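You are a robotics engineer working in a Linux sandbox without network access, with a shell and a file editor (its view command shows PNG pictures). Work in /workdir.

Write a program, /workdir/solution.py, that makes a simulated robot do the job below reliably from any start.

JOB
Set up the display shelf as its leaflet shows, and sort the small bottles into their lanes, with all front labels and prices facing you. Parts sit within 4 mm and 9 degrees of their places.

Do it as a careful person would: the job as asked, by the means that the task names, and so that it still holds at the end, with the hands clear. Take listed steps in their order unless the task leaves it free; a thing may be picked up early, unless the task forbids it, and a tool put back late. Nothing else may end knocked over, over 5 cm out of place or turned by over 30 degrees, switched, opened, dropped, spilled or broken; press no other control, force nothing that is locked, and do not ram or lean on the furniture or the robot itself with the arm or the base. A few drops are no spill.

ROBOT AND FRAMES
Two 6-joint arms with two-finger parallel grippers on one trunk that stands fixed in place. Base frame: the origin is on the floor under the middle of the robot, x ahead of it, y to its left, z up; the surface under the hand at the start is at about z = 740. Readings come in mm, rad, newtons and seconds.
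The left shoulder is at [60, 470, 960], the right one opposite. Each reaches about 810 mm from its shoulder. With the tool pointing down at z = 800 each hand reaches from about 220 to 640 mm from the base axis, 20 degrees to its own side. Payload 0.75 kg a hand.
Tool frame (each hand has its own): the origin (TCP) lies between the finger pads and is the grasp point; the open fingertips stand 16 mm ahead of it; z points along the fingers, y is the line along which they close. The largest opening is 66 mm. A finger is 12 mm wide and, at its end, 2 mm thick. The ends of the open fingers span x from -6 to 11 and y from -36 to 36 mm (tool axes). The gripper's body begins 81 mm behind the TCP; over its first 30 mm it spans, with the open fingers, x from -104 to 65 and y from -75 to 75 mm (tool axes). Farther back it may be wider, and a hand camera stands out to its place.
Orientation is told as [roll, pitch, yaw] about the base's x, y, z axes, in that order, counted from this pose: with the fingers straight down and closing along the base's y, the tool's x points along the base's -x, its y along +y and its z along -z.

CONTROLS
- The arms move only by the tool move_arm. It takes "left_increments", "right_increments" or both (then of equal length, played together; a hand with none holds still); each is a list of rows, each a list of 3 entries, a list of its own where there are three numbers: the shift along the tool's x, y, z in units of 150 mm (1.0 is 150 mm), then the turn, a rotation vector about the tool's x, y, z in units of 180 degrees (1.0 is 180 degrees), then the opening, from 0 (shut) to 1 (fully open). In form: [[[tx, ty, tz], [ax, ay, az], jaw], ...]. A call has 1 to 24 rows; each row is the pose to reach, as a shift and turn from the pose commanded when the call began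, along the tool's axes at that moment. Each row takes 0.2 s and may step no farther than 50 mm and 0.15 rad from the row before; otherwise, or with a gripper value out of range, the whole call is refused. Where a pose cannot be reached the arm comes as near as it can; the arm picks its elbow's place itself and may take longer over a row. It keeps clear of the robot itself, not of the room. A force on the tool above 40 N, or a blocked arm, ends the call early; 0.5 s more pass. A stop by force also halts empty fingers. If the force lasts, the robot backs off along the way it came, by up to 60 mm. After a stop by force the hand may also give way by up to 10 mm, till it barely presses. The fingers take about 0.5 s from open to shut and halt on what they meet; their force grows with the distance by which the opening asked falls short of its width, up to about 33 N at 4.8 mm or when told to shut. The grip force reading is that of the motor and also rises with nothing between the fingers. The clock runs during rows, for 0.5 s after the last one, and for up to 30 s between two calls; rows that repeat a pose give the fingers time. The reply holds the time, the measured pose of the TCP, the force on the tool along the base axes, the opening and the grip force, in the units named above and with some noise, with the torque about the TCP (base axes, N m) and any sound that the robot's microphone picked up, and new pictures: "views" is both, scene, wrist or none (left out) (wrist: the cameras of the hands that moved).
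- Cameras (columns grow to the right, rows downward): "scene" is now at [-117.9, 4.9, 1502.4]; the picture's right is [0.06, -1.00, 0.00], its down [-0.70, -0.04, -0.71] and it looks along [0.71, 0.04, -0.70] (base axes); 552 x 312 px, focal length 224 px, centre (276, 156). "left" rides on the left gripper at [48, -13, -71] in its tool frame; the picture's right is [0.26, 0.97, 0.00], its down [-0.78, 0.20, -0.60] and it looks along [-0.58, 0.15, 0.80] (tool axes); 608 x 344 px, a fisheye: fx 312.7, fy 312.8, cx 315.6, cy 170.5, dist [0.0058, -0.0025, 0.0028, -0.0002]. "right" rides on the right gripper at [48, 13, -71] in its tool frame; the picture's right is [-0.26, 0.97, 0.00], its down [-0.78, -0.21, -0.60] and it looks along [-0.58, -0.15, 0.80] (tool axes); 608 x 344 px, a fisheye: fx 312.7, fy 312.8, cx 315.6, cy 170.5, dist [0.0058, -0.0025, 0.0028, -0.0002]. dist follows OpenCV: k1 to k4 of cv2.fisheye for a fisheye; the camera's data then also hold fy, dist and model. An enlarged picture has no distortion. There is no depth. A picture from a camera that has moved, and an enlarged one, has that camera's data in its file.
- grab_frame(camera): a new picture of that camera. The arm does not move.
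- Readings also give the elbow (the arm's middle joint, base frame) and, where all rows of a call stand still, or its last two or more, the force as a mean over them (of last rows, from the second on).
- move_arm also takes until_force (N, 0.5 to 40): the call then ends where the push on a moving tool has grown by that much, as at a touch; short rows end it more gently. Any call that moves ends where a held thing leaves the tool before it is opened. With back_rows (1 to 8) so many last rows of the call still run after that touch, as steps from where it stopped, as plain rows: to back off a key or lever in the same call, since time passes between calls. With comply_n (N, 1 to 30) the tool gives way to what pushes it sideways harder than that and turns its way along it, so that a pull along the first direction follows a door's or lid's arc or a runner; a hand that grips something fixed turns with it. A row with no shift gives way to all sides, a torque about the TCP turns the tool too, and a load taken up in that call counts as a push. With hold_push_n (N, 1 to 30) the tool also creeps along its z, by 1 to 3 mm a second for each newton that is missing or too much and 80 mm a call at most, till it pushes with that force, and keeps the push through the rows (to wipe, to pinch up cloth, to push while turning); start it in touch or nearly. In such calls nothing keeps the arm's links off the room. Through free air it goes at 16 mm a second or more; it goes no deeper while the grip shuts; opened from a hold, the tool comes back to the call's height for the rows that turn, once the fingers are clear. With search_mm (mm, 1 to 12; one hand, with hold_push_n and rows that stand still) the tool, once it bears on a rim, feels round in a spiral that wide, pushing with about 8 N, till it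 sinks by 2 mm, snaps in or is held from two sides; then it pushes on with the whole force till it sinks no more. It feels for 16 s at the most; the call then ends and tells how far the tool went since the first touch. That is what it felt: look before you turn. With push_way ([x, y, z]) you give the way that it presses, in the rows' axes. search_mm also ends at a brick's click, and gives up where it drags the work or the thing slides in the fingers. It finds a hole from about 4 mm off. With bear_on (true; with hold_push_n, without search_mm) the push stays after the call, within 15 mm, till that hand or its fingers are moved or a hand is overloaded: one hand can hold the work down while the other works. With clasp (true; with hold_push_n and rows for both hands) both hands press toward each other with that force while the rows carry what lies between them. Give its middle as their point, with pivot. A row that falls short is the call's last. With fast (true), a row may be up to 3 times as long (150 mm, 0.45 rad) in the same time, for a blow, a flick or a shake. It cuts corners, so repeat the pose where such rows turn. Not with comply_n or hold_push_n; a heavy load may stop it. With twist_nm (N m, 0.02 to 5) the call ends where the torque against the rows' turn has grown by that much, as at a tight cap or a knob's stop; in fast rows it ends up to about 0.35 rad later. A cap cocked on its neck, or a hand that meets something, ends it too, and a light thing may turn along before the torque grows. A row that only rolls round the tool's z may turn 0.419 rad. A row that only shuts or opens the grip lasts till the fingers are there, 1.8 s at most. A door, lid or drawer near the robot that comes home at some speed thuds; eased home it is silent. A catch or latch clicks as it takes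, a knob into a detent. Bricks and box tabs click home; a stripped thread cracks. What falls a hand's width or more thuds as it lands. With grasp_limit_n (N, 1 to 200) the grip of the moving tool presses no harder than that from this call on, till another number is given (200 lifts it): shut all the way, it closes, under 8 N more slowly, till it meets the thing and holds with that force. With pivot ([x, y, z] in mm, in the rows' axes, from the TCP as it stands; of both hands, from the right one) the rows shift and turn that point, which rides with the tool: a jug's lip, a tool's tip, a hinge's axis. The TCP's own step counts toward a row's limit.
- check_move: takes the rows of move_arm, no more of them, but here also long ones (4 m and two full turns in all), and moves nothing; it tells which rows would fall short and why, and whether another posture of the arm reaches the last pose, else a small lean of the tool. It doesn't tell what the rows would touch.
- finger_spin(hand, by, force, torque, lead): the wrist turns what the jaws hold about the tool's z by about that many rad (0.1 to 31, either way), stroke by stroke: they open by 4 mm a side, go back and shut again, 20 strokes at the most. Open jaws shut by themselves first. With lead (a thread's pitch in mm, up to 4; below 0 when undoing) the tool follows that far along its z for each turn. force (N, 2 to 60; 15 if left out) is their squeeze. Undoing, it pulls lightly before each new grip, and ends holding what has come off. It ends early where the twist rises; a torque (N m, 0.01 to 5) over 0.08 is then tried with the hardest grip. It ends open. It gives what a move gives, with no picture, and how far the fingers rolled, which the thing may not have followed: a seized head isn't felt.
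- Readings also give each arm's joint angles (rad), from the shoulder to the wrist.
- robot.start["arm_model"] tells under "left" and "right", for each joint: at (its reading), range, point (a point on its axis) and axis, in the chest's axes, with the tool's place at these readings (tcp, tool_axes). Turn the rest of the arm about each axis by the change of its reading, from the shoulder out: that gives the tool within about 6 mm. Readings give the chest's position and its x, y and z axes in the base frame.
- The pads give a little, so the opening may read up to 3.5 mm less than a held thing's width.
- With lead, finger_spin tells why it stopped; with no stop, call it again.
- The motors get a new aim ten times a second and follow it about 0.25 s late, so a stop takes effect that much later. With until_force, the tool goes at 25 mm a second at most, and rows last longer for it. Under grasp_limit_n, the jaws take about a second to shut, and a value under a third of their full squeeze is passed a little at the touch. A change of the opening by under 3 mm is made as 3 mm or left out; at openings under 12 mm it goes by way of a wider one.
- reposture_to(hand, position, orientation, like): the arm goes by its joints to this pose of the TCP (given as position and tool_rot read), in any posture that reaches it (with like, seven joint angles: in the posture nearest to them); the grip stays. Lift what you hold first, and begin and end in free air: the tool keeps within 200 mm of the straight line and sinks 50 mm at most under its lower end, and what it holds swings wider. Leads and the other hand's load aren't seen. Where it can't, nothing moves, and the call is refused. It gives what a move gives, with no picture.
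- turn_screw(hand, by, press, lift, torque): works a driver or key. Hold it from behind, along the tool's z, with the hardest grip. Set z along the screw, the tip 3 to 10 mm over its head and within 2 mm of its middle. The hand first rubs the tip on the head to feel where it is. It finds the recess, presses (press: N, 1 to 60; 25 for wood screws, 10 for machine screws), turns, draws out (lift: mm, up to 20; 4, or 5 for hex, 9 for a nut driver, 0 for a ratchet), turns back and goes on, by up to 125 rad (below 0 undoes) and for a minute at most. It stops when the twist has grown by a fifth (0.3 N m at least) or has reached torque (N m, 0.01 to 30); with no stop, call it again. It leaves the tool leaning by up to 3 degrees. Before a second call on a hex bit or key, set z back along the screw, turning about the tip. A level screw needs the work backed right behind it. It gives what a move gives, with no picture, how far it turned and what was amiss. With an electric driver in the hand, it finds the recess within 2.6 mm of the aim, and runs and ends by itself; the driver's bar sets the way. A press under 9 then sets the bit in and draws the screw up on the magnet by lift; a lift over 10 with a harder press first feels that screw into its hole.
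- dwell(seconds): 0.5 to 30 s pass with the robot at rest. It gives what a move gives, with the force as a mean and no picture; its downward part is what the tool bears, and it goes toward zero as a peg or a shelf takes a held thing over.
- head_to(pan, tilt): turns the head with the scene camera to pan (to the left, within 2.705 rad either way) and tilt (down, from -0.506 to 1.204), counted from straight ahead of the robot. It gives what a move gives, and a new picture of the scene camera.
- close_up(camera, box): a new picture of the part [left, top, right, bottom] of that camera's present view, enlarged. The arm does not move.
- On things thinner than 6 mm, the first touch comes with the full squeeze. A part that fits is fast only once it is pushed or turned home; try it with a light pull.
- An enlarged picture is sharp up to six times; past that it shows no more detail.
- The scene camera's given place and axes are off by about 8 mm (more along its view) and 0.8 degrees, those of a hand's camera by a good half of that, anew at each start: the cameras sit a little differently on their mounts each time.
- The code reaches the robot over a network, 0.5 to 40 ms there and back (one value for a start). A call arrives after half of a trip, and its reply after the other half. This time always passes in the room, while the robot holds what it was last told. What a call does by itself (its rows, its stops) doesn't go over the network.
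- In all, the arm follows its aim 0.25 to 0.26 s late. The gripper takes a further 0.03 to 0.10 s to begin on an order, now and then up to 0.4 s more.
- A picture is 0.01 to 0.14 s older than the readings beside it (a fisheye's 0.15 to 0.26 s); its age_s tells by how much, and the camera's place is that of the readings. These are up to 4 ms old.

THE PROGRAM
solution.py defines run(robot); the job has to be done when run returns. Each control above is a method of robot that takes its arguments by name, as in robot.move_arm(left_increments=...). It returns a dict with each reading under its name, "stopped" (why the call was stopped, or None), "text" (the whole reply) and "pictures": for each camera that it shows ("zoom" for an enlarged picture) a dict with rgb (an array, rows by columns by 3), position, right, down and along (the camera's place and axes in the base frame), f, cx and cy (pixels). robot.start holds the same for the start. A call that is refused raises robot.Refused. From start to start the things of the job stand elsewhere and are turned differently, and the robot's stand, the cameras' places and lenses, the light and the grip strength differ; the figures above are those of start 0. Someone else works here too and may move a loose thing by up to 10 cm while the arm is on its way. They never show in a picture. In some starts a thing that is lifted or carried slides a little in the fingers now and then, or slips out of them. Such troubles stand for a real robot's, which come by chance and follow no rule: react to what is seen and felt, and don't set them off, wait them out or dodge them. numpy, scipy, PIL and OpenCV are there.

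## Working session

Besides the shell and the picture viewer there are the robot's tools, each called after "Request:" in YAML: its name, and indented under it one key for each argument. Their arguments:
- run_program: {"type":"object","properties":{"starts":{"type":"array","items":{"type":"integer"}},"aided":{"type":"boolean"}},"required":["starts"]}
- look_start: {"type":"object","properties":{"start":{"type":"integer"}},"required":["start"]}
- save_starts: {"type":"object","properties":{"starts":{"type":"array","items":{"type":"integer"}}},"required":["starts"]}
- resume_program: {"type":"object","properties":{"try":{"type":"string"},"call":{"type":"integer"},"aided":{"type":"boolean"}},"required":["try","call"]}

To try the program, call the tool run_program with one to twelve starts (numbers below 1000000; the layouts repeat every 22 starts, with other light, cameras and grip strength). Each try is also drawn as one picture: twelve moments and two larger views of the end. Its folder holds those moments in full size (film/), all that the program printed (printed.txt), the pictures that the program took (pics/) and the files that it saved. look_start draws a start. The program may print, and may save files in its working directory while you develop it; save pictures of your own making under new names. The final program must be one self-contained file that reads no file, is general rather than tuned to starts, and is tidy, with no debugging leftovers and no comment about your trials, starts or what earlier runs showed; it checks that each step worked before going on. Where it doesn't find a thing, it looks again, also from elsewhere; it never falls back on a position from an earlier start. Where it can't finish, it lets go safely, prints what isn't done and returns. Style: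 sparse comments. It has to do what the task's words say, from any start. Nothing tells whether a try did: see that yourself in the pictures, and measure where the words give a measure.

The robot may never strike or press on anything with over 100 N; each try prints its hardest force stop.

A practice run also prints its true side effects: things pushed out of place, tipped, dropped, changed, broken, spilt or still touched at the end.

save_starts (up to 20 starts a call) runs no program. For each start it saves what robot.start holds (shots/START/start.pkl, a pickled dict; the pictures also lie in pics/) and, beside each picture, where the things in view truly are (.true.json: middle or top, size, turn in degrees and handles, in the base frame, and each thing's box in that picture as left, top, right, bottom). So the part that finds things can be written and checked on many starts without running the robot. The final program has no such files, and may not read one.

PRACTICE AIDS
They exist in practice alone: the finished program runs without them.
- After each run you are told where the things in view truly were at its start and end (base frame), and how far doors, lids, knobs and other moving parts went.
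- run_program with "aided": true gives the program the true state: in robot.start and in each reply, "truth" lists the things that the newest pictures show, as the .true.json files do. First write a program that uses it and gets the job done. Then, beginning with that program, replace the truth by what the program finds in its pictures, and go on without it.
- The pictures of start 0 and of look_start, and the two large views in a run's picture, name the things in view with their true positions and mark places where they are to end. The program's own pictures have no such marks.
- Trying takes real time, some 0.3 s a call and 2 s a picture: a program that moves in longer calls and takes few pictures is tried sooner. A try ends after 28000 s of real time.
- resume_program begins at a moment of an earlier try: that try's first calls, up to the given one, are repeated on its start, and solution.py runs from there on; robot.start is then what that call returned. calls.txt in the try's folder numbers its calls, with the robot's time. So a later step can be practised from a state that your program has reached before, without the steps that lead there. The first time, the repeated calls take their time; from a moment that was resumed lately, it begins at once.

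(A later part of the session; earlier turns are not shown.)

```bash
cd /workdir && cat src/b_products.py src/c_vision.py src/c_wide.py
```

```text
BOTTLES = [
    bottle(
        "toilet cleaner", (0, 8.8, 140), 24,
        [turned(TEAL, (0, 16.1, 25.4, 0, 3.5), (5, 18.3, 28, 0, 3.5), (50, 18.7, 29.2, 0, 3.5), (93, 18.9, 28.8, 0, 3.5),
                (116, 15.6, 19.6, 11.1, 2.6), (130, 12.3, 14.3, 14.1, 2.3), (134.6, 9, 9, 9.6, 2)),
         turned(CREAM, (134.6, 12.2, 12.2, 8.8, 2), (145.5, 12.2, 12.2, 8.8, 2)),
         turned(CREAM, (145.5, 11, 11, 8.8, 2), (153, 8.3, 8.9, 7.6, 2), (168, 4, 4.6, -8, 2))],
        [(-41, 52, 22.5, 89, (215, 190, 145)), (131, 229, 10.5, 87, (215, 190, 145))], [],
        spins=[a + b for a in (90, 270) for b in range(-45, 46, 15)]),
    bottle(
        "bathroom cleaner", (0, 0, 158), 28,
        [turned(AMBER, (0, 15.6, 27.6, 0, 3.7), (5, 18.5, 29.3, 0, 3.7), (31.7, 16.5, 27.2, 0, 3.7),
                (112.8, 17, 26.8, 0, 3.7), (122.9, 18.5, 28.5, 0, 3.7), (136, 18.1, 28, 0, 3.7), (143, 17.3, 20, 0, 2.6),
                (147.7, 13)),
         turned(STEEL, (147.7, 14.7), (170, 13))],
        [(-56, 56, 25, 85, SOOT), (-56, 56, 85, 115, (185, 210, 180)), (127, 233, 26, 109, SOOT)],
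        [(-45, 45, 64, 79, (120, 125, 120)), (139, 221, 33, 50, (190, 185, 180))]),
    bottle(
        "bleach", (0, 0, 174), 25.5,
        [turned(MINT, (0, 20.2), (5, 23.1), (79.5, 23.1), (97.1, 17.8), (109.4, 17.7), (120.8, 23.5), (142.6, 23.2),
                (152, 19.2), (163.6, 11.2)),
         turned(PURPLE, (163.6, 12.8), (186, 12.8))],
        [(0, 360, 21.5, 73, BROWN)],
        [(-38, 38, 52.5, 60, (165, 150, 135)), (-24, 24, 27, 31.5, (100, 110, 85)), (61, 116, 39, 65, (215, 210, 200)),
         (68, 109, 45.5, 61, (135, 130, 125)), (133, 176, 28, 67, (112, 94, 80)), (182, 218, 28, 67, (112, 94, 80)),
         (241, 286, 29, 66, (112, 94, 80))]),
    bottle(
        "floor cleaner", (0, 3.8, 161), 24,
        [turned(WHITE, (0, 14.2, 25.9, 0, 4.7), (7, 20.2, 31.5, 0, 4.7), (126, 20.3, 32.5, 0, 4.7),
                (141, 18.2, 26.8, 1.8, 4.7), (148, 14.6, 14.7, 3.5, 2), (152.2, 9.7, 9.7, 3.8, 2)),
         turned(GREEN, (152.2, 12, 12, 3.8, 2), (171, 12, 12, 3.8, 2))],
        [(-52, 23, 82.5, 108, (105, 125, 65))], [(29, 52, 47, 108, (125, 122, 115)), (128, 151, 47, 108, (125, 122, 115))])]
STOCK = [DIVIDER] * 3 + [GUARD] + TICKETS + BOTTLES * 3

# ---------------------------------------------------------------- fitting models to pictures

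def log_colour(rgb):
    return np.log(rgb + np.float32(14))


class Shot:
    """An enlarged picture, and the frame of the camera that took it."""

    def __init__(self, picture, camera):
        self.rgb = np.asarray(picture["rgb"], np.float32)
        self.f, self.centre = picture["f"], np.array([picture["cx"], picture["cy"]]) - 0.5
        self.size = np.array(self.rgb.shape[1::-1])
        self.camera, self.smooth = camera, cv2.GaussianBlur(self.rgb, (0, 0), 0.7)

    def pixels(self, points):
        return points[..., :2] / np.maximum(points[..., 2:], 1.0) * self.f + self.centre

    def inside(self, pixels, margin=3):
        return ((pixels > margin) & (pixels < self.size - 1 - margin)).all(-1)

    def colours(self, pixels, image=None):
        image, flat = self.rgb if image is None else image, np.float32(pixels).reshape(1, -1, 2)
        found = [cv2.remap(image, flat[:, first:first + 30000], None, cv2.INTER_LINEAR, borderMode=cv2.BORDER_REPLICATE)
                 for first in range(0, flat.shape[1], 30000)]
        return np.hstack(found).reshape(*pixels.shape[:-1], 3)

    def cast(self, pixels, bodies):
        """What the models show at these pixels: depth, colour (nan if unknown) and the body's index."""
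        eye = self.camera.T
        rays = np.c_[(pixels - self.centre) / self.f, np.ones(len(pixels))]
        depth = (TABLE_Z - 3 - eye[2, 3]) / np.minimum(rays @ eye[2, :3], -0.01)
        on_table = (np.abs(apply(eye, rays * depth[:, None])[:, :2] - (470, 60)) < (310, 540)).all(1)
        colour = np.where(on_table[:, None], np.array(WOOD, float), np.nan)
        owner = np.full(len(pixels), -1)
        u, v = pixels.T
        for index, (shape, T) in enumerate(bodies):
            seen = inv(eye) @ T
            boxes = apply(seen, shape.boxes)
            flat = self.pixels(boxes)
            low, high = flat.min(1), flat.max(1)
            near = boxes[..., 2].min(1) < 1
            low[near], high[near] = -1e5, 1e5
            shown = np.flatnonzero((boxes[..., 2].max(1) > 1) & (high > 0).all(1) & (low < self.size).all(1))
            origin = inv(seen)[:3, 3]
            for k in shown:
                at = np.flatnonzero((u > low[k, 0]) & (u < high[k, 0]) & (v > low[k, 1]) & (v < high[k, 1]))
                if not len(at):
                    continue
                normals, offsets, paint = shape.solids[k]
                slope = rays[at] @ (seen[:3, :3] @ normals.T) + 1e-12
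                reach = (offsets - normals @ origin) / slope
                entries = np.where(slope < 0, reach, -1e9)
                entry = entries.max(1)
                hit = (entry < np.where(slope > 0, reach, 1e9).min(1)) & (entry > 0) & (entry < depth[at])
                at = at[hit]
                depth[at], owner[at] = entry[hit], index
                colour[at] = np.nan if paint is None else paint
                if shape.patches:
                    colour[at] = shape.printed(origin + rays[at] @ seen[:3, :3] * depth[at, None], paint)
                rise = (normals @ T[2, :3])[entries[hit].argmax(1)]
                colour[at] *= (0.64 + np.maximum(0.36 * rise, 0.2 * rise))[:, None]
        return depth, colour, owner

    def surface(self, bodies):
        """Points of the first body, in its own axes, that show clear of its outline, and their log colours."""
        shape, T = bodies[0]
        seen = inv(self.camera.T) @ T
        box = self.pixels(apply(seen, shape.corners)).clip(0, self.size - 1)
        step, scale = np.ptp(box, axis=0).max() / 120 + 0.01, self.f / norm(seen[:3, 3])
        grid = np.stack(np.meshgrid(*(np.arange(a, b + step, step) for a, b in zip(box.min(0), box.max(0)))), -1)
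        depth, _, owner = (a.reshape(*grid.shape[:2], -1) for a in self.cast(grid.reshape(-1, 2), bodies))
        shown = distance_transform_edt(np.pad(owner[..., 0] == 0, 1))[1:-1, 1:-1] * step > 2 * scale
        points = apply(inv(seen), np.dstack([(grid - self.centre) / self.f * depth, depth]))
        colours = self.colours(grid, cv2.GaussianBlur(self.rgb, (0, 0), max(0.6 * scale, 0.5)))
        return points[shown], log_colour(colours[shown])


class Outline:
    """Points on the visible edges of some bodies, with the change of colour expected across each."""

    def __init__(self, shot, targets, bodies, gap=5.0, most=900):
        self.shot, self.bodies, parts = shot, bodies, []
        self.shades = np.unique(np.float32([-1, 1]) * min(shape.shading for shape, _ in targets))[:, None, None]
        for index, (shape, T) in enumerate(targets):
            seen = inv(shot.camera.T) @ T
            ends, faces = apply(seen, shape.edges[:, :2]), shape.edges[:, 2:] @ seen[:3, :3].T
            facing = (faces * ends.mean(1, keepdims=True)).sum(2) < 0
            ends = ends[((facing[:, 0] != facing[:, 1]) | (shape.creases & facing[:, 0])) & (ends[..., 2].max(1) > 15)]
            length = np.minimum(norm(np.diff(shot.pixels(ends), axis=1)[:, 0], axis=1), 900)
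            count = np.where(length > 2 * gap, 2 * (length / 2 / gap) ** 0.7, length / gap)
            count = np.diff(np.floor(np.r_[0, np.cumsum(count)])).astype(int)
            edge = np.repeat(np.arange(len(ends)), count)
            share = (np.arange(len(edge)) - (np.cumsum(count) - count)[edge] + 0.7) / (count[edge] + 0.4)
            along = ends[edge, 1] - ends[edge, 0]
            parts.append(np.c_[ends[edge, 0] + along * share[:, None], unit(along), np.full(len(edge), index)])
        rows = np.vstack(parts)
        rows = rows[(rows[:, 2] > 15) & shot.inside(shot.pixels(rows[:, :3]))]
        rows = rows[np.random.default_rng(0).permutation(len(rows))[:3 * most]]
        self.points, self.target = rows[:, :3], rows[:, 6].astype(int)
        self.pixels = shot.pixels(self.points)
        self.normals = unit(shot.pixels(self.points + rows[:, 3:6]) - self.pixels) @ [[0, 1], [-1, 0]]
        self.change, nearest = self.expected(0.8, slice(None))
        depth = self.points[:, 2]
        keep = np.flatnonzero((norm(self.change, axis=1) > 0.22) & (nearest > depth - 5 - 6 * depth / shot.f))[:most]
        for field in ("points", "target", "pixels", "normals", "change"):
            setattr(self, field, getattr(self, field)[keep])

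    def expected(self, width, some):
        pixels, sides = np.tile(self.pixels[some], (2, 1)), np.vstack([self.normals[some], -self.normals[some]])
        depth, colour, _ = self.shot.cast(pixels + sides * width, self.bodies)
        unknown = np.isnan(colour[:, 0])
        if unknown.any():
            colour[unknown] = self.shot.colours((pixels + sides * (width + 8))[unknown], self.shot.smooth)
        tone = log_colour(colour).reshape(2, -1, 3)
        return (tone[0] - tone[1]) * ~unknown.reshape(2, -1, 1).all(0), depth.reshape(2, -1).min(0)

    def motion(self, twists):
        """The points' shifts in the camera's axes for each direction of the state."""
        own = twists[self.target]
        return own[:, :3] + np.cross(own[:, 3:], self.points[:, :, None], axis=1)

    def across(self, motion):
        """The same, as pixels across the edges."""
        rays = self.points[:, :2] / self.points[:, 2:]
        flat = (motion[:, :2] - rays[:, :, None] * motion[:, 2:]) * (self.shot.f / self.points[:, 2, None, None])
        return (flat * self.normals[:, :, None]).sum(1)

    def search(self, motion):
        """Coarse-to-fine random search of the prior; gives some good, distinct states."""
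        rng, some = np.random.default_rng(1), slice(0, 260)
        across = self.across(motion)
        power = across.T @ across / len(across)
        width = np.clip(np.sqrt(np.trace(power)) / 2.5, 1.5, 20)
        states = rng.normal(size=(2500 if width > 3 else 600, len(power))) * 1.2
        states[0] = 0
        tone = log_colour(self.shot.rgb)
        points, motion = self.points[some].astype(np.float32), motion[some].astype(np.float32)
        while True:
            image = cv2.GaussianBlur(tone, (0, 0), width * 0.5)
            change = self.expected(width, some)[0] if width > 1.5 else self.change[some]
            gauge = (change / (norm(change, axis=1, keepdims=True) ** 2 + 0.1)).astype(np.float32)
            side = self.normals[some] * width
            scatter = np.linalg.cholesky(inv(2 * np.eye(len(power)) + power / (0.6 * width) ** 2))
            for scale in (1.0, 0.6, 0.6):
                shifts = (states.astype(np.float32) @ motion.reshape(-1, len(power)).T).reshape(len(states), -1, 3)
                pixels = self.shot.pixels(points + shifts)
                step = self.shot.colours(pixels + side, image) - self.shot.colours(pixels - side, image)
                match = np.tanh(2 * np.einsum("knc,nc->kn", step, gauge)).sum(1)
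                score = match / max((norm(change, axis=1) > 0.2).sum(), 30) - 0.003 * (states ** 2).sum(1)
                best = distinct(states[np.argsort(-score)[:200]], power, 0.5 * width, 24)
                parents = best[(len(best) * rng.random(500) ** 2).astype(int)]
                states = np.vstack([best, parents + scale * rng.normal(size=parents.shape) @ scatter.T])
            if width <= 1.5:
                return distinct(best, power, 1.5, 4)
            width = max(width / 2, 1.5)

    def measure(self, pixels, reach):
        """The offset across each edge, from these pixels to the picture's edge, and how clear that is."""
        steps = np.arange(-reach - 2, reach + 2.01, 0.5)
        strip = self.shot.colours(pixels[:, None] + self.normals[:, None] * steps[:, None], self.shot.smooth)
        changes = self.change + self.shades
        lines = (strip * (unit(changes) / (strip.mean(1) + 14))[:, :, None]).sum(3)
        slope = (lines[..., 4:] - lines[..., :-4]).max(0)
        left, mid, right = slope[:, :-2], slope[:, 1:-1], slope[:, 2:]
        clarity = np.clip((mid - 0.025) / (0.22 * norm(changes, axis=2).min(0).clip(0.22, 1.5)[:, None]), 0, None)
        merit = np.where((mid >= left) & (mid > right), clarity / (1 + clarity), 0)
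        merit *= np.exp(-0.5 * (steps[3:-3] / reach) ** 2)
        at = np.arange(len(pixels)), merit.argmax(1)
        fine = 0.25 * (right[at] - left[at]) / np.maximum(2 * mid[at] - left[at] - right[at], 1e-6)
        weight = np.minimum(clarity[at], 1) * (merit[at] > 0.15) * self.shot.inside(pixels)
        return steps[3:-3][at[1]] + np.clip(fine, -0.25, 0.25), weight

    def refine(self, motion, state, prior, slack, reaches):
        """Robust least squares from a state; gives it, its information and each point's agreement."""
        across = self.across(motion)
        noise = np.hypot(0.35, slack[self.target] * self.shot.f / self.points[:, 2])
        worth = np.minimum(40 / np.bincount(self.target)[self.target], 0.35) / noise ** 2
        for reach in reaches:
            offset, weight = self.measure(self.shot.pixels(self.points + motion @ state), reach)
            aim = offset + across @ state
            for tolerance in (reach, reach / 2, reach / 4):
                agree = weight / (1 + ((aim - across @ state) / np.maximum(tolerance, 2 * noise)) ** 2) ** 2
                weighted = across.T * agree * worth
                information = np.eye(len(state)) + weighted @ across
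                state = np.linalg.solve(information, weighted @ aim + prior)
        return state, information, weight * np.exp(-0.5 * ((aim - across @ state) / (0.6 + 1.5 * noise)) ** 2)


def distinct(states, power, gap, most):
    spots = states @ np.linalg.cholesky(power + 1e-9 * np.eye(len(power)))
    free, chosen = np.ones(len(states), bool), []
    while free.any() and len(chosen) < most:
        chosen.append(free.argmax())
        free &= norm(spots - spots[chosen[-1]], axis=1) > gap
    return states[chosen]


def fit(shot, things, bodies, least):
    """Fits things to a picture and, if that share of their edges agrees, takes it into the estimate.

    bodies() lists all that may show. Gives the share that agrees, or None if too little is in view.
    """
    belief, camera = shot.camera.belief, shot.camera
    scale = np.array([1, 1, 1, 200, 200, 200])[:, None]
    rows = np.array([adjoint(inv(camera.T)) @ (thing.jacobian() - camera.jacobian()) for thing in things])
    basis = belief.basis(np.vstack(rows * scale))
    twists, slack = rows @ basis, np.array([thing.shape.slack for thing in things])
    before = [frame.local for frame in belief.frames]
    total, share = np.zeros(basis.shape[1]), None
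    for lap in range(3):
        outline = Outline(shot, [(thing.shape, thing.T) for thing in things], bodies())
        if len(outline.points) < 14 or not len(total):
            share = None
            break
        motion = outline.motion(twists)
        starts = [0 * total] + ([] if lap else list(outline.search(motion)))
        tries = [outline.refine(motion, start, -total, slack, (3, 2) if lap else (4, 2.5)) for start in starts]
        step, information, agree = max(tries, key=lambda t: t[2].mean() - 0.003 * ((t[0] + total) ** 2).sum())
        belief.shift(basis @ step)
        total, share = total + step, agree.mean()
        if lap and np.abs(outline.across(motion) @ step).mean() < 0.5:
            break
    if share is not None and share >= least:
        belief.cov -= basis @ (np.eye(len(total)) - inv(information)) @ basis.T
    else:
        for frame, local in zip(belief.frames, before):
            frame.local = local
    return share



def unshaded(values, points, level=0.0):
    """Values at points of a surface, less their mean and their smooth trend; level keeps some of the mean."""
    trends = np.c_[np.ones(len(points)), (points - points.mean(0)) / 20]
    return values - values @ trends @ inv(trends.T @ trends + len(points) * np.diag([level, 0.1, 0.1, 0.1])) @ trends.T


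def colour_misfit(shape, points, tone):
    low = points[:, 2] < 118
    if low.sum() < 30:
        return 0.3
    misses = tone[low] - log_colour(shape.printed(points[low], shape.lofts[0][1]))
    misses += (unshaded(misses.mean(1), points[low], 0.03) - misses.mean(1))[:, None]
    return np.log1p((misses ** 2).mean(1) / 0.1).mean()


def label_odds(shape, points, tone, turns):
    """How likely each further turn of a round bottle is, by the lettering round it."""
    band = (points[:, 2] > shape.patches[0][2] + 2.5) & (points[:, 2] < shape.patches[0][3] - 3)
    points, cells = points[band], len(np.unique(points[band] // 5, axis=0))
    if cells < 15:
        return np.ones(len(turns))
    seen = unshaded(tone[band].mean(1), points)
    wanted = [log_colour(shape.printed(apply(about("z", -turn), points), BLACK)).mean(1) for turn in turns]
    wanted = unshaded(np.array(wanted), points)
    gain = np.clip(wanted @ seen / ((wanted ** 2).sum(1) + 1e-9), 0.6, 1.4)
    misfits = ((seen - gain[:, None] * wanted) ** 2).mean(1) + 0.002
    return (misfits.min() / misfits) ** (cells / 6)


# ---------------------------------------------------------------- finding things anywhere on the table

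def likeness(rgb, colour, leeway=1.0):
    wanted = log_colour(np.asarray(colour, np.float32))
    miss = log_colour(rgb) - wanted
    tint = miss.std(-1) / (0.045 + 0.3 * wanted.std(-1))
    return np.exp(-0.5 * (tint ** 2 + (miss.mean(-1) / 0.4) ** 2) / leeway ** 2)


def balanced(rgb):
    """The picture as it would be with the table in its usual colour."""
    sample, gain = rgb[::4, ::4].reshape(-1, 3), np.ones(3)
    for leeway in (0.6, 0.5, 0.4, 0.4, 0.4):
        gain = WOOD / np.average(sample + 1, axis=0, weights=likeness(sample * gain, WOOD, leeway) + 1e-9)
    return (rgb * gain.clip(0.55, 1.8)).astype(np.float32)


def detect(shot, shape, rests, most):
    """Places on the table where the picture has the edges of a shape in one of its resting poses, best first."""
    eye, stress = shot.camera.T, np.float32(np.eye(3) - 0.2)
    ray = eye[:3, :3] @ np.r_[(shot.size / 2 - shot.centre) / shot.f, 1]
    middle = (eye[:3, 3] + ray * (TABLE_Z - eye[2, 3]) / min(ray[2], -0.3)).clip((350, -250, 0), (520, 370, 0))
    grid = np.mgrid[160:860:5, -650:800:5, 0:1].reshape(3, -1).T
    grid = grid[shot.inside(shot.pixels(apply(inv(eye), grid + (0, 0, TABLE_Z))))]
    width = 3 * shot.f / norm(eye[:3, 3] - middle - (0, 0, TABLE_Z))
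    tone, found = cv2.GaussianBlur(log_colour(shot.rgb) @ stress, (0, 0), width / 2), []
    for rest in rests:
        body = [(shape, pose(*middle) @ rest)]
        outline = Outline(shot, body, body, gap=2.0, most=200)
        if len(outline.points) < 14 or not len(grid):
            continue
        change, places = np.float32(outline.expected(width, slice(None))[0] @ stress), grid
        change /= norm(change, axis=1, keepdims=True) + 0.1
        for count, kept in ((14, 6000), (45, 500), (200, 100)):
            pixels = shot.pixels(outline.points[:count, None] + (places - middle) @ eye[:3, :3]).astype(np.float32)
            side = np.float32(outline.normals[:count, None] * width)
            step = shot.colours(pixels + side, tone) - shot.colours(pixels - side, tone)
            scores = ((step @ change[:count, :, None])[..., 0] / np.sqrt(step ** 2 @ np.ones(3, np.float32) + 0.02)).mean(0)
            order = np.argsort(-scores)[:kept]
            places = places[order]
        found += [(score, pose(*place) @ rest) for score, place in zip(scores[order], places)]
    chosen = []
    for score, T in sorted(found, key=lambda entry: -entry[0]):
        if len(chosen) < most and all(norm(T[:2, 3] - other[:2, 3]) > 25 for _, other in chosen):
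            chosen.append((score, T))
    return chosen
```

```bash
cd /workdir && cat src/d_kin.py src/e_plan.py
```

```text
# ---------------------------------------------------------------- arms

UPPER_ARM, FOREARM, TOOL, ELBOW_CRANK = 305.9, 300.0, 199.7, 0.1958
FULL_OPENING = 66.0


def swung(heading, pitch):
    """A stack of rotations: about y by the pitch, then about z by the heading."""
    a, b, c, d = np.cos(heading), np.sin(heading), np.cos(pitch), np.sin(pitch)
    return np.array([[a * c, -b, a * d], [b * c, a, b * d], [-d, 0 * d, c]]).transpose(2, 0, 1)


class Chain:
    """One arm, from its shoulder: base turn, shoulder, elbow and a spherical wrist."""

    def __init__(self, model):
        self.sense = model["axis"][0][2]
        self.low, self.high = np.delete(model["range"], 2, axis=0).T + [[0.01], [-0.01]]
        self.low[2], self.low[4] = ELBOW_CRANK + 0.12, 0.15

    def forward(self, q):
        """The poses of the upper arm, the forearm and the tool, and each joint's screw."""
        upper = about("z", self.sense * q[0]) @ about("y", q[1] + ELBOW_CRANK)
        fore = upper @ pose(z=UPPER_ARM) @ about("y", q[2] - ELBOW_CRANK)
        wrist = fore @ pose(z=FOREARM) @ about("z", self.sense * q[3])
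        tool = wrist @ about("y", q[4]) @ about("z", self.sense * q[5]) @ pose(z=TOOL)
        points = np.array([T[:3, 3] for T in (upper, upper, fore, wrist, wrist, wrist)])
        axes = np.array([(0, 0, self.sense), upper[:3, 1], upper[:3, 1],
                         self.sense * fore[:3, 2], wrist[:3, 1], self.sense * tool[:3, 2]])
        return upper, fore, tool, np.c_[np.cross(points, axes), axes]

    def inverse(self, tools):
        """Joint angles for a stack of poses, with the elbow up and the wrist bent down."""
        x, y, z = (tools[:, :3, 3] - TOOL * tools[:, :3, 2]).T
        out, heading = np.hypot(x, y), np.arctan2(y, x)
        bend = np.arccos(np.clip((out ** 2 + z ** 2 - UPPER_ARM ** 2 - FOREARM ** 2) / (2 * UPPER_ARM * FOREARM), -1, 1))
        upper = np.arctan2(out, z) - np.arctan2(FOREARM * np.sin(bend), UPPER_ARM + FOREARM * np.cos(bend))
        M = swung(heading, upper + bend).transpose(0, 2, 1) @ tools[:, :3, :3]
        return np.c_[self.sense * heading, upper - ELBOW_CRANK, bend + ELBOW_CRANK,
                     self.sense * np.arctan2(M[:, 1, 2], M[:, 0, 2]), np.arccos(np.clip(M[:, 2, 2], -1, 1)),
                     self.sense * np.arctan2(M[:, 2, 1], -M[:, 2, 0])]


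class JointErrors(Frame):
    """What each joint's true angle has over its reading: a zero error, and a give under the load."""

    def nudge(self, step):
        self.local = self.local + step.reshape(2, 6)


class Hand(Frame):
    """A gripper's true pose: the read joints, their errors, and a small rest that changes as it moves."""
    REST = spread(0.5, 0.5, 0.5, 0.14, 0.14, 0.14)

    def __init__(self, belief, chain, shoulder):
        self.chain, self.q, self.load, self.signs = chain, np.zeros(6), np.zeros(6), np.ones(6)
        self.base = Frame(belief, shoulder, spread(5, 5, 3, 0.3, 0.3, 0.1))
        self.errors = JointErrors(belief, np.zeros((2, 6)), DEG * np.array([0.7, 0.7, 0.7, 2.2, 2.2, 2.2] + 6 * [0.15]))
        super().__init__(belief, np.eye(4), self.REST)

    @property
    def offsets(self):
        return self.errors.local[0] * self.signs + self.errors.local[1] * self.load

    @property
    def T(self):
        return self.base.T @ self.chain.forward(self.q + self.offsets)[2] @ self.local

    def jacobian(self):
        J = super().jacobian() + self.base.jacobian()
        screws = adjoint(self.base.T) @ self.chain.forward(self.q + self.offsets)[3].T
        J[:, self.errors.span] = np.c_[screws * self.signs, screws * self.load]
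        return J

    def follow(self, q, load):
        kept = np.exp(-0.02 - 2 * np.abs(q - self.q).max())
        self.q, self.load, self.local = q, load, between(np.eye(4), self.local, [kept])[0]
        self.belief.cov[self.span] *= kept
        self.belief.cov[:, self.span] *= kept
        self.loosen(self.REST * np.sqrt(1 - kept ** 2))


def camera_pose(picture):
    axes = np.array([picture["right"], picture["down"], picture["along"]]).T
    return pose(*picture["position"], turn=Rotation.from_matrix(axes).as_rotvec())


class Arm:
    """Moves a hand's true pose along straight lines, making up for the soft joints' sag and friction."""
    # For each joint, the command less the reading: a bias, by the way it last turned, and for a N m of load.
    LAG = np.array([[0, -14, -5, 0, -1, 0], [3, 12, 8, 3, 4, 3], [-7, -7, -7, -30, -55, -55]]).T / 1000
    LAG_SPREAD = np.array([6 * [5], 6 * [3], [4, 4, 4, 20, 35, 35]]).T / 1000

    def __init__(self, robot, side, belief):
        start, model = robot.start, robot.start["arm_model"][side]
        self.robot, self.side, self.chain = robot, side, Chain(model)
        self.shoulder = pose(*np.add(model["point"][1], np.round(start["chest position"])))
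        self.hand = Hand(belief, self.chain, self.shoulder)
        self.held, self.width, self.opening = None, np.inf, FULL_OPENING
        self.read(start)
        self.command = self.reading
        self.camera = Frame(belief, inv(self.reading) @ camera_pose(start["pictures"][side]),
                            spread(3, 3, 6, 0.35, 0.35, 0.35), self.hand, name=side)
        self.rest = pose(250, np.sign(self.shoulder[1, 3]) * 540, 1080) @ DOWN
        self.lag, self.lag_cov = self.LAG.copy(), np.array([np.diag(sigma ** 2) for sigma in self.LAG_SPREAD])
        self.way = np.zeros(6)

    def read(self, reply):
        turn = Rotation.from_euler("xyz", reply[self.side + "_tool_rot"]).as_rotvec()
        self.reading = pose(*reply[self.side + "_position"], turn=turn) @ DOWN
        if abs(reply[self.side + "_grip_width"] - self.width) > 0.05:
            self.width = reply[self.side + "_grip_width"]
            self.hand.shape = finger_shape(self.width)
        q = self.chain.inverse((inv(self.shoulder) @ self.reading)[None])[0]
        self.hand.follow(q, self.load(q))
        self.hand.signs[4] = np.copysign(1, reply[self.side + "_joint angles"][5])

    def load(self, q):
        """The held thing's torque on each joint, in N m."""
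        if self.held is None:
            return np.zeros(6)
        _, _, tool, screws = self.chain.forward(q)
        weight = np.array([0, 0, -0.00981 * self.held.kind.mass])
        return screws @ np.r_[weight, np.cross(apply(tool @ self.held.local, (0, 0, 0.42 * self.held.shape.high[2])), weight)]

    def bodies(self):
        upper, fore, _, _ = self.chain.forward(self.hand.q)
        return [(PALM, self.hand.T), (LINK, self.shoulder @ upper), (LINK, self.shoulder @ fore)]

    def solve(self, poses):
        """The joint readings for these true poses, and the least room that they leave to a joint's limit."""
        q = self.chain.inverse(inv(self.hand.base.T) @ poses @ inv(self.hand.local)) - self.hand.offsets
        return q, (np.minimum(q - self.chain.low, self.chain.high - q) * (1, 1, 0.4, 1, 1, 1)).min(1)

    def call(self, name, **arguments):
        try:
            reply = getattr(self.robot, name)(**arguments)
        except self.robot.Refused as refusal:
            raise Trouble(f"the {self.side} arm refused a move: {refusal}") from None
        self.read(reply)
        if reply["stopped"] or "out of reach" in reply["text"]:
            self.command = self.reading
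            raise Trouble(f"the {self.side} arm stopped: {reply['stopped'] or 'out of reach'}")

    def send(self, commands):
        rows, last = [], self.command
        for command in commands:
            distance, angle = apart(last, command)
            count = int(max(distance / 48, angle / 0.145)) + 1
            rows, last = rows + list(between(last, command, np.arange(1, count + 1) / count)), command
        for first in range(0, len(rows), 24):
            steps = inv(self.command) @ rows[first:first + 24]
            increments = [[(step[:3, 3] / 150).tolist(), (turn_of(step) / np.pi).tolist(), self.opening / FULL_OPENING]
                          for step in steps]
            self.call("move_arm", **{self.side + "_increments": increments})
            self.command = rows[first:first + 24][-1]

    def go(self, goal, pace=1.0, free=True):
        """One eased straight move. A move in free air also teaches how far each joint trails its command."""
        start, before = self.hand.T, self.hand.q
        distance, angle = apart(start, goal)
        span = max(distance / 38 / pace, angle / 0.125 / pace, np.abs(self.solve(goal[None])[0] - before).max() / 0.14)
        if span > 19 and distance + 130 * angle > 30:
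            self.go(between(start, goal, [0.5])[0], pace, free)
            return self.go(goal, pace, free)
        count = int(np.ceil(span + 3 if span > 3 else 2 * np.sqrt(3 * span))) + 1
        speeds = np.minimum(np.minimum(np.arange(count) + 0.7, np.arange(count)[::-1] + 0.1), 3)
        path, room = self.solve(between(start, goal, np.cumsum(speeds) / speeds.sum()))
        if room[-1] < -0.046:
            raise Trouble(f"the {self.side} arm cannot reach its aim")
        commands = []
        for q, step in zip(path, np.diff(path, axis=0, prepend=[before])):
            self.way = np.clip(self.way + step / 0.001, -1, 1)
            aim = q + self.lag[:, 0] + self.lag[:, 1] * self.way + self.lag[:, 2] * self.load(q)
            commands.append(self.shoulder @ self.chain.forward(np.clip(aim, self.chain.low, self.chain.high))[2])
        self.send(commands)
        if free:
            self.learn(np.clip(path[-1], self.chain.low, self.chain.high) - self.hand.q, np.abs(path[-1] - before).max())

    def learn(self, miss, travel):
        self.lag_cov += np.diag([0.0012 ** 2 + 0.003 ** 2 * min(travel, 1), 0.0003 ** 2, 0.0003 ** 2])
        row = np.c_[np.ones(6), self.way, self.load(self.hand.q)]
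        cross = np.einsum("jab,jb->ja", self.lag_cov, row)
        gain = cross / ((cross * row).sum(1, keepdims=True) + 0.003 ** 2)
        self.lag += gain * np.clip(miss, -0.02, 0.02)[:, None]
        self.lag = self.lag.clip(self.LAG - 3 * self.LAG_SPREAD, self.LAG + 3 * self.LAG_SPREAD)
        self.lag_cov -= gain[:, :, None] * cross[:, None]

    def grip(self, opening):
        self.opening = float(opening)
        self.send([self.command])

    def anchor(self):
        """Commands the present pose outright, so that the increments count from a known pose again."""
        aim = self.reading
        self.call("reposture_to", hand=self.side, position=aim[:3, 3].tolist(),
                  orientation=Rotation.from_matrix((aim @ DOWN)[:3, :3]).as_euler("xyz").tolist(),
                  like=np.insert(self.hand.q, 2, 0).tolist())
        self.command = aim


# ---------------------------------------------------------------- planning

@dataclass(eq=False)
class Seat:
    """Where a part can stand: in a holder, or on the table. Its approach is a list of offsets, far to near."""
    holder: Frame
    local: np.ndarray
    approach: list
    play: np.ndarray

    @property
    def T(self):
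        return self.at((0, 0, 0))

    def at(self, offset):
        return (np.eye(4) if self.holder is None else self.holder.T) @ pose(*offset) @ self.local

    def turned(self, angle):
        return Seat(self.holder, self.local @ about("z", angle), self.approach, self.play)


class Relief:
    """The height of what stands on the table, for telling where a hand can be."""
    CELL, CORNER, SIZE = 2, np.array([100, -760]), np.array([420, 820])

    def __init__(self, things):
        points = np.vstack([apply(thing.T, thing.shape.skin) for thing in things] + [[0, 0, 0]])
        heights = np.full(self.SIZE, TABLE_Z, np.float32)
        np.maximum.at(heights, self.cells(points.T), np.float32(points[:, 2]))
        heights[:(PLATFORM_EDGE - self.CORNER[0]) // self.CELL] = PLATFORM_Z
        self.grown = {0: cv2.morphologyEx(heights, cv2.MORPH_CLOSE, np.ones((5, 5)))}

    def cells(self, points):
        return tuple(((points[k] - self.CORNER[k]) / self.CELL).astype(int).clip(0, self.SIZE[k] - 1) for k in (0, 1))

    def clears(self, poses, points, margin):
        """For each pose, whether the points that it carries keep the margin."""
        if margin not in self.grown:
            disc = cv2.getStructuringElement(cv2.MORPH_ELLIPSE, 2 * [margin // self.CELL * 2 + 1])
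            self.grown[margin] = cv2.dilate(self.grown[0], disc) + margin
        cloud = (np.float32(poses[:, :3, :3]) @ np.float32(points.T) + np.float32(poses[:, :3, 3:])).transpose(1, 0, 2)
        return (cloud[2] > self.grown[margin][self.cells(cloud)]).all(1)

    def admits(self, arm, poses, points, margin):
        """The same for a hand with its forearm, where the arm can take the pose at all."""
        q, room = arm.solve(poses)
        free = (room > 0) & self.clears(poses, points, margin)
        free[free] = self.clears(poses[free], PALM.skin, margin)
        if free.any():
            fore = poses @ pose(z=-TOOL)
            fore[:, :3, :3] = swung(arm.chain.sense * q[:, 0], q[:, 1] + q[:, 2])
            free[free] = self.clears(fore[free] @ pose(z=-FOREARM), LINK.skin, margin)
        return free


def raised(T, heights):
    return np.array([pose(z=height) @ T for height in heights])


def roadmap(arm, start, goal, level):
    """Poses to pass by: round the start, and scattered along the way, toward the robot and above."""
    rng, ends = np.random.default_rng(2), arm.solve(np.array([start, goal]))[0]
    vias = [pose(*shift) @ start for shift in itertools.product((0, -170), range(-110, 111, 22), (20, 50))]
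    for share in rng.uniform(-0.1, 1.1, 90).clip(0, 1):
        via = arm.chain.forward(ends[0] + share * (ends[1] - ends[0]))[2]
        if level:
            via = about("z", yaw_of(via @ inv(goal))) @ goal
        via[:3, 3] = start[:3, 3] + share * (goal - start)[:3, 3] + rng.uniform((-240, -90, 10), (30, 90, 220))
        vias.append(via)
    return vias


def find_path(arm, start, goal, points, relief, margin, level=False):
    """Straight moves from above the start to above the goal, by a best-first search that checks its edges late."""
    heights = np.arange(0, 226, 15)
    nodes = np.vstack([raised(start, heights), raised(goal, heights), roadmap(arm, start, goal, level)])
    rise, drop = np.full((2, len(nodes)), np.inf)
    rise[:len(heights)] = drop[len(heights):2 * len(heights)] = heights + 60 * (heights > 0)
    usable = relief.admits(arm, nodes, points, margin)
    nodes, rise, drop = nodes[usable], rise[usable], drop[usable]
    if np.isinf(rise.min(initial=np.inf) + drop.min(initial=np.inf)):
        return None
    q, (distance, angle) = arm.solve(nodes)[0], apart(nodes[:, None], nodes)
    length = distance + 130 * angle
    costs = np.where(np.abs(q[:, None] - q).max(2) < 3.6, length + 120, np.inf)
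    ahead = np.minimum((length + 120 + drop).min(1), drop)
    edges, reached = np.where(np.eye(len(nodes)), rise + ahead, np.inf), {}
    for _ in range(1500):
        last, node = np.unravel_index(edges.argmin(), edges.shape)
        spent, edges[last, node] = edges[last, node] - ahead[node], np.inf
        if np.isinf(spent):
            break
        poses = between(nodes[last], nodes[node], np.linspace(0, 1, int(length[last, node] / 12) + 3))
        if (relief.admits(arm, poses[2::5], points, margin).all() and relief.admits(arm, poses, points, margin).all()
                and np.abs(np.diff(arm.solve(poses)[0], axis=0)).max() < 0.3):
            reached[node] = reached.get(last, []) + [nodes[node]]
            if np.isfinite(drop[node]):
                return reached[node]
            edges[node] = spent + costs[node] + ahead
            edges[:, list(reached)] = np.inf
    return None


def approach_opening(kind, grasp=np.eye(4)):
    return kind.thickness + (11 + 2 * round(abs(grasp[0, 3])) if kind.cap is None else 24)


def reach_costs(arm, T, grasps, heights):
    """What each grasp costs at a pose, by the room that it leaves the joints there and on the way up."""
    room = np.array([arm.solve(lifted @ grasps)[1] for lifted in raised(T, heights)])
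    least = room[:2].min(0)
    return np.where(least > 0.015, 0.1 / np.maximum(least, 0.015), np.inf) + 0.3 * (room < 0).sum(0)


def grasp_cost(arm, kind, T, grasp, relief, eye, held):
    """The extra cost of a tight spot and of hiding the part from an eye; infinite if the hand would touch."""
    opening = approach_opening(kind, grasp)
    closing = finger_shape(opening if kind.cap is None else kind.thickness + 8)
    own = kind.shape.distance(apply(grasp, np.vstack([PALM.skin, closing.skin]))).min()
    poses, fingers = raised(T @ grasp, (0, 20)), finger_shape(opening).skin
    for margin, cost in ((14, 0), (8, 0.4), (4, 1), (2, 2.5), (0, 5))[:5 if held else 4 * (own > 1.2)]:
        if relief.admits(arm, poses, fingers, margin).all():
            corners = apply(T, kind.shape.corners)
            sights = corners + unit(eye - corners) * np.arange(20, 330, 15)[:, None, None]
            hidden = PALM.distance(apply(inv(poses[0]), sights).reshape(-1, 3)).reshape(-1, 8).min(0) < 0
            return cost + 1.6 * hidden.mean()
    return np.inf


def carry_path(arm, kind, start, hold, seat, relief, margin):
    points = np.vstack([finger_shape(kind.thickness).skin, apply(inv(hold), kind.shape.skin)])
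    return find_path(arm, start, seat.at(seat.approach[0]) @ hold, points, relief, margin, level=True)


@dataclass
class Hop:
    """One hand's carry of a part to a seat."""
    part: Frame
    arm: Arm
    grasp: np.ndarray
    seat: Seat
    cost: float


def plan_hop(arms, part, goals, relays, relief, eye):
    """The first hop of the cheapest way to one of the goals, with up to two changes of grip on relay seats.

    A table holds the cost of each grasp of each arm at each place; an entry is checked once a best way uses it.
    """
    kind, seats, held = part.kind, [None] + goals + relays, [arm.held is part for arm in arms]
    present = [inv(part.local) if any(held) else kind.holds[0]]
    grasps, holds = np.vstack([kind.grasps, present]), np.vstack([kind.holds, present])
    places = [(part.T, grasps, (0, 30) if kind.cap is None else (0, 48))]
    places += [(seat.T, holds, (0, seat.approach[0][2])) for seat in seats[1:]]
    costs = np.array([[reach_costs(arm, *place) + np.r_[kind.costs / 2, 0] for arm in arms] for place in places])
    if any(held):
        costs[0] = np.inf
    costs[0, :, -1] = np.where(held, 0, np.inf)
    costs, anew = costs.reshape(len(places), -1), np.tile(np.r_[0 * kind.costs, np.inf], len(arms))
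    detours = np.array([apart(T, part.T)[0] + apart(T, goals[0].T)[0] for T, _, _ in places]) / 500
    checked, tried = np.isinf(costs) | (costs == 0), 0
    while tried < 25:
        holding, stages = [costs[0]], []
        for _ in range(3):
            stages.append((holding[-1] + costs).min(1) + detours + 4)
            holding.append((stages[-1][:, None] + costs)[1 + len(goals):].min(0, initial=np.inf) + anew)
        totals = np.array(stages)[:, 1:1 + len(goals)]
        if np.isinf(totals.min()):
            break
        last, place = np.add(np.unravel_index(totals.argmin(), totals.shape), (0, 1))
        used = []
        for stage in range(last, -1, -1):
            choice = (holding[stage] + costs[place]).argmin()
            used.append((place, choice))
            place = stage and (stages[stage - 1] + costs[:, choice])[1 + len(goals):].argmin() + 1 + len(goals)
            used.append((place, choice))
        place, choice = next((pair for pair in used[::-1] if not checked[pair]), used[-2])
        side, k = divmod(choice, len(grasps))
        T, poses, _ = places[place]
        if not checked[place, choice]:
            same = choice - k + np.flatnonzero((poses == poses[k]).all((1, 2)))
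            costs[place, same] += grasp_cost(arms[side], kind, T, poses[k], relief, eye, anew[choice] > 0)
            checked[place, same] = True
        elif carry_path(arms[side], kind, part.T @ grasps[k], holds[k], seats[place], relief, 8 if any(held) else 12):
            return Hop(part, arms[side], grasps[k], seats[place], totals.min())
        elif any(held):
            costs[place, choice], tried = np.inf, tried + 1
        else:
            costs[0, np.tile(apart(grasps, grasps[k])[1] < 20 * DEG, len(arms))] += 0.4
            costs[0, choice], tried = np.inf, tried + 1
    return None
```

```bash
cd /workdir && cat src/f_site.py
```

```text
# ---------------------------------------------------------------- what stands where

UPRIGHT = spread(1, 1, 0.02, 0.005, 0.005, 1)
SLOT_PLAY, BOTTLE_PLAY = spread(0.7, 0.7, 0.2, 0.1, 3, 0.6), spread(300, 300, 0.3, 0.1, 0.1, 300)
SLOT_APPROACH = [(0, 0, 30), (0, 0, 15)]
ROUND_TURNS = np.arange(-180, 180, 1.5) * DEG


class Part(Frame):
    """A loose thing of the job. Its doubt is how unsure the turn of a round one is."""

    def __init__(self, belief, kind, local, sigma, parent=None):
        super().__init__(belief, local, sigma, parent, kind.shape, kind.name)
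        self.kind, self.doubt = kind, np.pi


def turns_on(z, degrees, rest=np.eye(4)):
    return [pose(z=z) @ about("z", angle * DEG) @ rest for angle in degrees]


def inside_any(things, shape, T):
    middle = apply(T, shape.corners.mean(0))
    spots = [(apply(inv(thing.T), middle), thing.shape) for thing in things]
    return any(((spot > other.low - 8) & (spot < other.high + 8)).all() for spot, other in spots)


class Site:
    """The estimate of the work place, and the looks that keep it up to date."""

    def __init__(self, robot):
        self.robot, self.belief = robot, Belief()
        self.arms = [Arm(robot, side, self.belief) for side in ("left", "right")]
        self.lenses = dict(robot.start["pictures"], **robot.head_to(pan=0.08, tilt=0.82)["pictures"])
        self.camera = Frame(self.belief, camera_pose(self.lenses["scene"]), spread(6, 6, 10, 0.6, 0.6, 0.6), name="scene")
        self.fixtures, self.parts, self.order, self.bare = {}, [], None, []

    def things(self, but=None):
        return [thing for thing in [*self.fixtures.values(), *self.parts] if thing is not but]

    def bodies(self, camera, but=None):
        found = [(thing.shape, thing.T) for thing in self.things(but)]
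        for arm in self.arms:
            found += [(arm.hand.shape, arm.hand.T)] + ([] if camera is arm.camera else arm.bodies())
        return found

    def landmarks(self):
        return [fixture for name, fixture in self.fixtures.items() if name == "shelf" or name in STANDS]

    def lacks(self, kind):
        return sum(part.kind is kind for part in self.parts) < STOCK.count(kind)

    def close_up(self, camera, box):
        picture = self.robot.close_up(camera=camera.name, box=[int(round(side)) for side in box])["pictures"]["zoom"]
        return Shot(picture, camera)

    def scene_box(self, points):
        whole = Shot(self.lenses["scene"], self.camera)
        pixels = whole.pixels(apply(inv(self.camera.T), points))
        size = whole.size * np.clip((np.ptp(pixels, axis=0) / whole.size).max(), 1 / 6, 1)
        return np.clip((pixels.min(0) + pixels.max(0) - size) / 2, 0, whole.size - size), size

    def scene_shot(self, *things, border=12):
        points = np.vstack([apply(thing.T, thing.shape.skin[::3]) for thing in things])
        corner, size = self.scene_box(np.vstack([points + border, points - border]))
        self.camera.loosen(spread(0.08, 0.08, 0.15, 0.006, 0.006, 0.006))
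        return self.close_up(self.camera, np.r_[corner, corner + size])

    def closer(self, view, *things):
        return self.scene_shot(*things, border=25) if view.camera is self.camera else view

    def hand_shot(self, arm):
        """A wide view past the fingers; the pause lets the camera's delay pass."""
        time.sleep(0.25)
        lens = self.lenses[arm.side]
        box = np.array([-0.74, -0.32, 0.74, -0.14]) * lens["f"] + 2 * [lens["cx"], lens["cy"]]
        return self.close_up(arm.camera, box)

    def hand_look(self, arm):
        """A hand's picture, after it has corrected that hand's pose by the landmarks in it."""
        shot = self.hand_shot(arm)
        if self.landmarks():
            self.fit(shot, self.landmarks(), 0.55)
        return shot

    def overview(self):
        """One picture of the whole table, joined from four enlarged ones."""
        corner, size = self.scene_box(np.array(list(itertools.product((300, 760), (-480, 660), (720, 930)))))
        tiles = [self.close_up(self.camera, np.r_[corner + size * 0.49 * at, corner + size * (0.51 + 0.49 * at)])
                 for at in np.array([(0, 0), (1, 0), (0, 1), (1, 1)])]
        first = tiles[0]
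        joined = np.full((*(first.size[::-1] * 1.94).astype(int), 3), np.nan, np.float32)
        for tile in tiles:
            scale = first.f / tile.f
            placed = cv2.warpAffine(tile.rgb, np.c_[np.eye(2) * scale, first.centre - tile.centre * scale],
                                    joined.shape[1::-1], borderValue=3 * [np.nan])
            both = np.isfinite(joined + placed)
            joined = np.where(np.isnan(joined), placed * (joined[both].sum() + 1) / (placed[both].sum() + 1), joined)
        cx, cy = first.centre + 0.5
        return Shot(dict(rgb=np.nan_to_num(joined), f=first.f, cx=cx, cy=cy), self.camera)

    def fit(self, shot, things, least=0.45):
        return fit(shot, things, lambda: self.bodies(shot.camera), least)

    def surface(self, shot, part):
        return shot.surface([(part.shape, part.T)] + self.bodies(shot.camera, part))

    def spot(self, shots, part, wider, centre=np.eye(4)):
        """Fits a part to pictures, if need be ever farther from its estimate. None means that it is hidden."""
        before, best, kept = self.belief.save(), 0.42, None
        for reach, order in [(0, shots)] + list(itertools.product((1, 3), itertools.permutations(shots))):
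            part.loosen(wider * reach, centre)
            shares = [share for share in [self.fit(shot, [part]) for shot in order] if share is not None]
            if not reach:
                views = len(shares)
            if not views:
                return None
            score = sum(shares) / max(views, len(shares)) - 0.08 * np.sqrt(reach)
            if score > best:
                best, kept = score, self.belief.save()
            self.belief.restore(before)
            if best > 0.74:
                break
        if kept:
            self.belief.restore(kept)
            for shot in shots if part.kind.round else []:
                self.read_label(shot, part)
        return bool(kept)

    def read_label(self, shot, part):
        """Turns a round bottle's estimate as its label shows, weighed against what was known."""
        points, tone = self.surface(shot, part)
        square = (unit(points * (1, 1, 0)) * unit(apply(inv(part.T), shot.camera.T[:3, 3]) - points)).sum(1) > 0.2
        odds = label_odds(part.shape, points[square], tone[square], ROUND_TURNS)
        odds *= np.exp(-0.5 * (ROUND_TURNS / part.doubt) ** 2) + 1e-4
        turn = ROUND_TURNS[odds.argmax()]
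        part.spin(turn)
        part.doubt = max(np.sqrt(np.average(2 - 2 * np.cos(ROUND_TURNS - turn), weights=odds)), 4 * DEG)

    def read_price(self, shot, ticket):
        """Turns a ticket's estimate round unless its printed side is where the picture has it."""
        points, tone = self.surface(shot, ticket)
        price = tone[(np.abs(points[:, 1:] - (0, 23.5)) < (24, 7.5)).all(1)].mean(1)
        if len(price) > 30 and (price.std() > 0.15) != (apply(inv(ticket.T), shot.camera.T[:3, 3])[0] < 0):
            ticket.spin(np.pi)

    def search(self, view):
        """Looks in a view for all that is not found yet; tells whether everything now is."""
        if "shelf" not in self.fixtures:
            self.find_fixture(view, "shelf", SHELF, SHELF, range(-42, 43, 3))
        if "leaflet" not in self.fixtures:
            self.find_leaflet(view)
        self.find_bottles(view)
        for name in STANDS:
            if name not in self.fixtures:
                self.find_stand(view, name)
        if view.camera is self.camera:
            self.find_bare_table(view)
        return {"shelf", "leaflet", *STANDS} <= set(self.fixtures) and not any(map(self.lacks, STOCK))

    def find_fixture(self, view, name, looks, shape, degrees):
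        for _, T in detect(view, looks, turns_on(TABLE_Z, degrees), 10):
            if not inside_any(self.fixtures.values(), shape, T):
                before = self.belief.save()
                fixture = self.fixtures[name] = Frame(self.belief, T, UPRIGHT * (12, 12, 1, 1, 1, 6), None, shape, name)
                self.fit(view, [fixture], 0.3)
                fixture.loosen(UPRIGHT)
                shot = self.closer(view, fixture)
                if (self.fit(shot, [fixture]) or 0) > 0.55:
                    return shot
                del self.fixtures[name]
                self.belief.restore(before)
        return None

    def find_leaflet(self, view):
        """Finds the leaflet, and reads the order of the lanes from its plan."""
        shot = self.find_fixture(view, "leaflet", LEAFLET, LEAFLET, range(-30, 31, 3))
        if shot:
            page = inv(shot.camera.T) @ self.fixtures["leaflet"].T @ LEAFLET_PAGE
            cell = np.array([(0, y, z + row) for y in range(-8, 9) for z in range(-5, 6) for row in PLAN_ROWS])
            lanes = [shot.colours(shot.pixels(apply(page, cell + (0, y, 0)))).mean(0) for y in PLAN_LANES]
            tops = [np.average([colour for _, colour in kind.shape.lofts[:2]], 0, (3, 1)) for kind in BOTTLES]
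            misses = log_colour(np.array(lanes))[:, None] - log_colour(np.array(tops))
            self.order = linear_sum_assignment(misses.var(2) + 0.1 * misses.mean(2) ** 2)[1]

    def find_stand(self, view, name):
        _, _, kinds, slots = STANDS[name]
        bare = stand_shape(*STANDS[name])
        plates = [loft for x, y in slots for loft in moved(kinds[0].shape.lofts, x, y, STAND_FLOOR)]
        looks = Shape(*bare.lofts, *plates) if len(set(kinds)) == 1 else bare
        filled = Shape(*bare.lofts, *((rings, None) for rings, _ in plates), slack=bare.slack)
        shot = self.find_fixture(view, name, looks, filled, np.arange(-90, 90, 500 / bare.high[1]))
        if shot:
            stand = self.fixtures[name]
            stand.shape, slots = bare, [pose(x, y, STAND_FLOOR) for x, y in slots]
            bodies = [(kinds[0].shape, stand.T @ slot) for slot in slots]
            faces = [shot.surface([body] + bodies + [(bare, stand.T)]) for body in bodies]
            order = linear_sum_assignment([[colour_misfit(kind.shape, *face) for kind in kinds] for face in faces])[1]
            parts = [Part(self.belief, kinds[k], slot, SLOT_PLAY, stand) for slot, k in zip(slots, order)]
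            self.parts += parts
            for part in parts:
                if not self.spot([shot], part, SLOT_PLAY):
                    self.parts.remove(part)
                elif part.kind in TICKETS:
                    self.read_price(shot, part)

    def find_bottles(self, view):
        known, rests = len(self.parts), turns_on(TABLE_Z + 4, range(0, 360, 30))
        places = [(kind, *place) for kind in BOTTLES if self.lacks(kind) for place in detect(view, kind.shape, rests, 5)]
        for least in (0.66, 0.56):
            for kind, _, T in sorted(places, key=lambda place: -place[1]):
                if self.lacks(kind) and not inside_any(self.parts, kind.shape, T):
                    poses = [T @ turn for turn in turns_on(0, (0,) if kind.round else range(0, 360, 60))]
                    self.try_part(view, kind, poses, spread(7, 7, 0.5, 0.02, 0.02, 1 if kind.round else 18), least)
        found = self.parts[known:]
        for part in found:
            group = [other for other in found if apart(other.T, part.T)[0] < 220]
            if len(group) > 4 and not inside_any(self.fixtures.values(), TRAY, part.T):
                feet = np.array([other.T[:2, 3] for other in group])
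                across = np.linalg.svd(feet - feet.mean(0))[2][1]
                T = pose(*feet.mean(0), TABLE_Z) @ about("z", np.arctan2(across[1], across[0]))
                tray = Frame(self.belief, T, UPRIGHT * (5, 5, 1, 1, 1, 3), None, TRAY, f"tray {len(self.fixtures)}")
                self.fixtures[tray.name] = tray
                self.fit(self.closer(view, tray), [tray], 0.3)
        for part in found:
            self.parts.remove(part)
            poses = [part.T @ turn for turn in turns_on(0, (0,) if part.kind.round else (0, 180))]
            self.try_part(view, part.kind, poses, spread(3, 3, 0.5, 0.02, 0.02, 6), 0.5)

    def try_part(self, view, kind, poses, sigma, least):
        """Adds a part at the best of some rough poses, if enough of its edges show there."""
        before = self.belief.save()
        part = Part(self.belief, kind, poses[0], sigma)
        self.parts.append(part)
        shot, outcomes = self.closer(view, part), []
        start = self.belief.save()
        for T in poses:
            part.reset(T, sigma)
            share = self.fit(shot, [part]) or 0
            if share > least and not inside_any(self.parts[:-1], kind.shape, part.T):
                outcomes.append((share - 0.5 * colour_misfit(kind.shape, *self.surface(shot, part)), self.belief.save()))
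            self.belief.restore(start)
        if not outcomes:
            self.parts.remove(part)
            return self.belief.restore(before)
        self.belief.restore(max(outcomes, key=lambda outcome: outcome[0])[1])
        if kind.round:
            self.read_label(shot, part)

    def find_bare_table(self, view):
        """Places before the shelf that show the table's wood all round."""
        places = np.array(list(itertools.product(range(230, 351, 20), range(-300, 301, 20), [TABLE_Z])))
        patch = np.array(list(itertools.product(range(-40, 41, 10), range(-40, 41, 10), [0])))
        pixels = view.pixels(apply(inv(view.camera.T), places[:, None] + patch))
        wood = likeness(view.colours(pixels, balanced(view.rgb)), WOOD) > 0.15
        self.bare = places[wood.mean(1) > 0.9]
```

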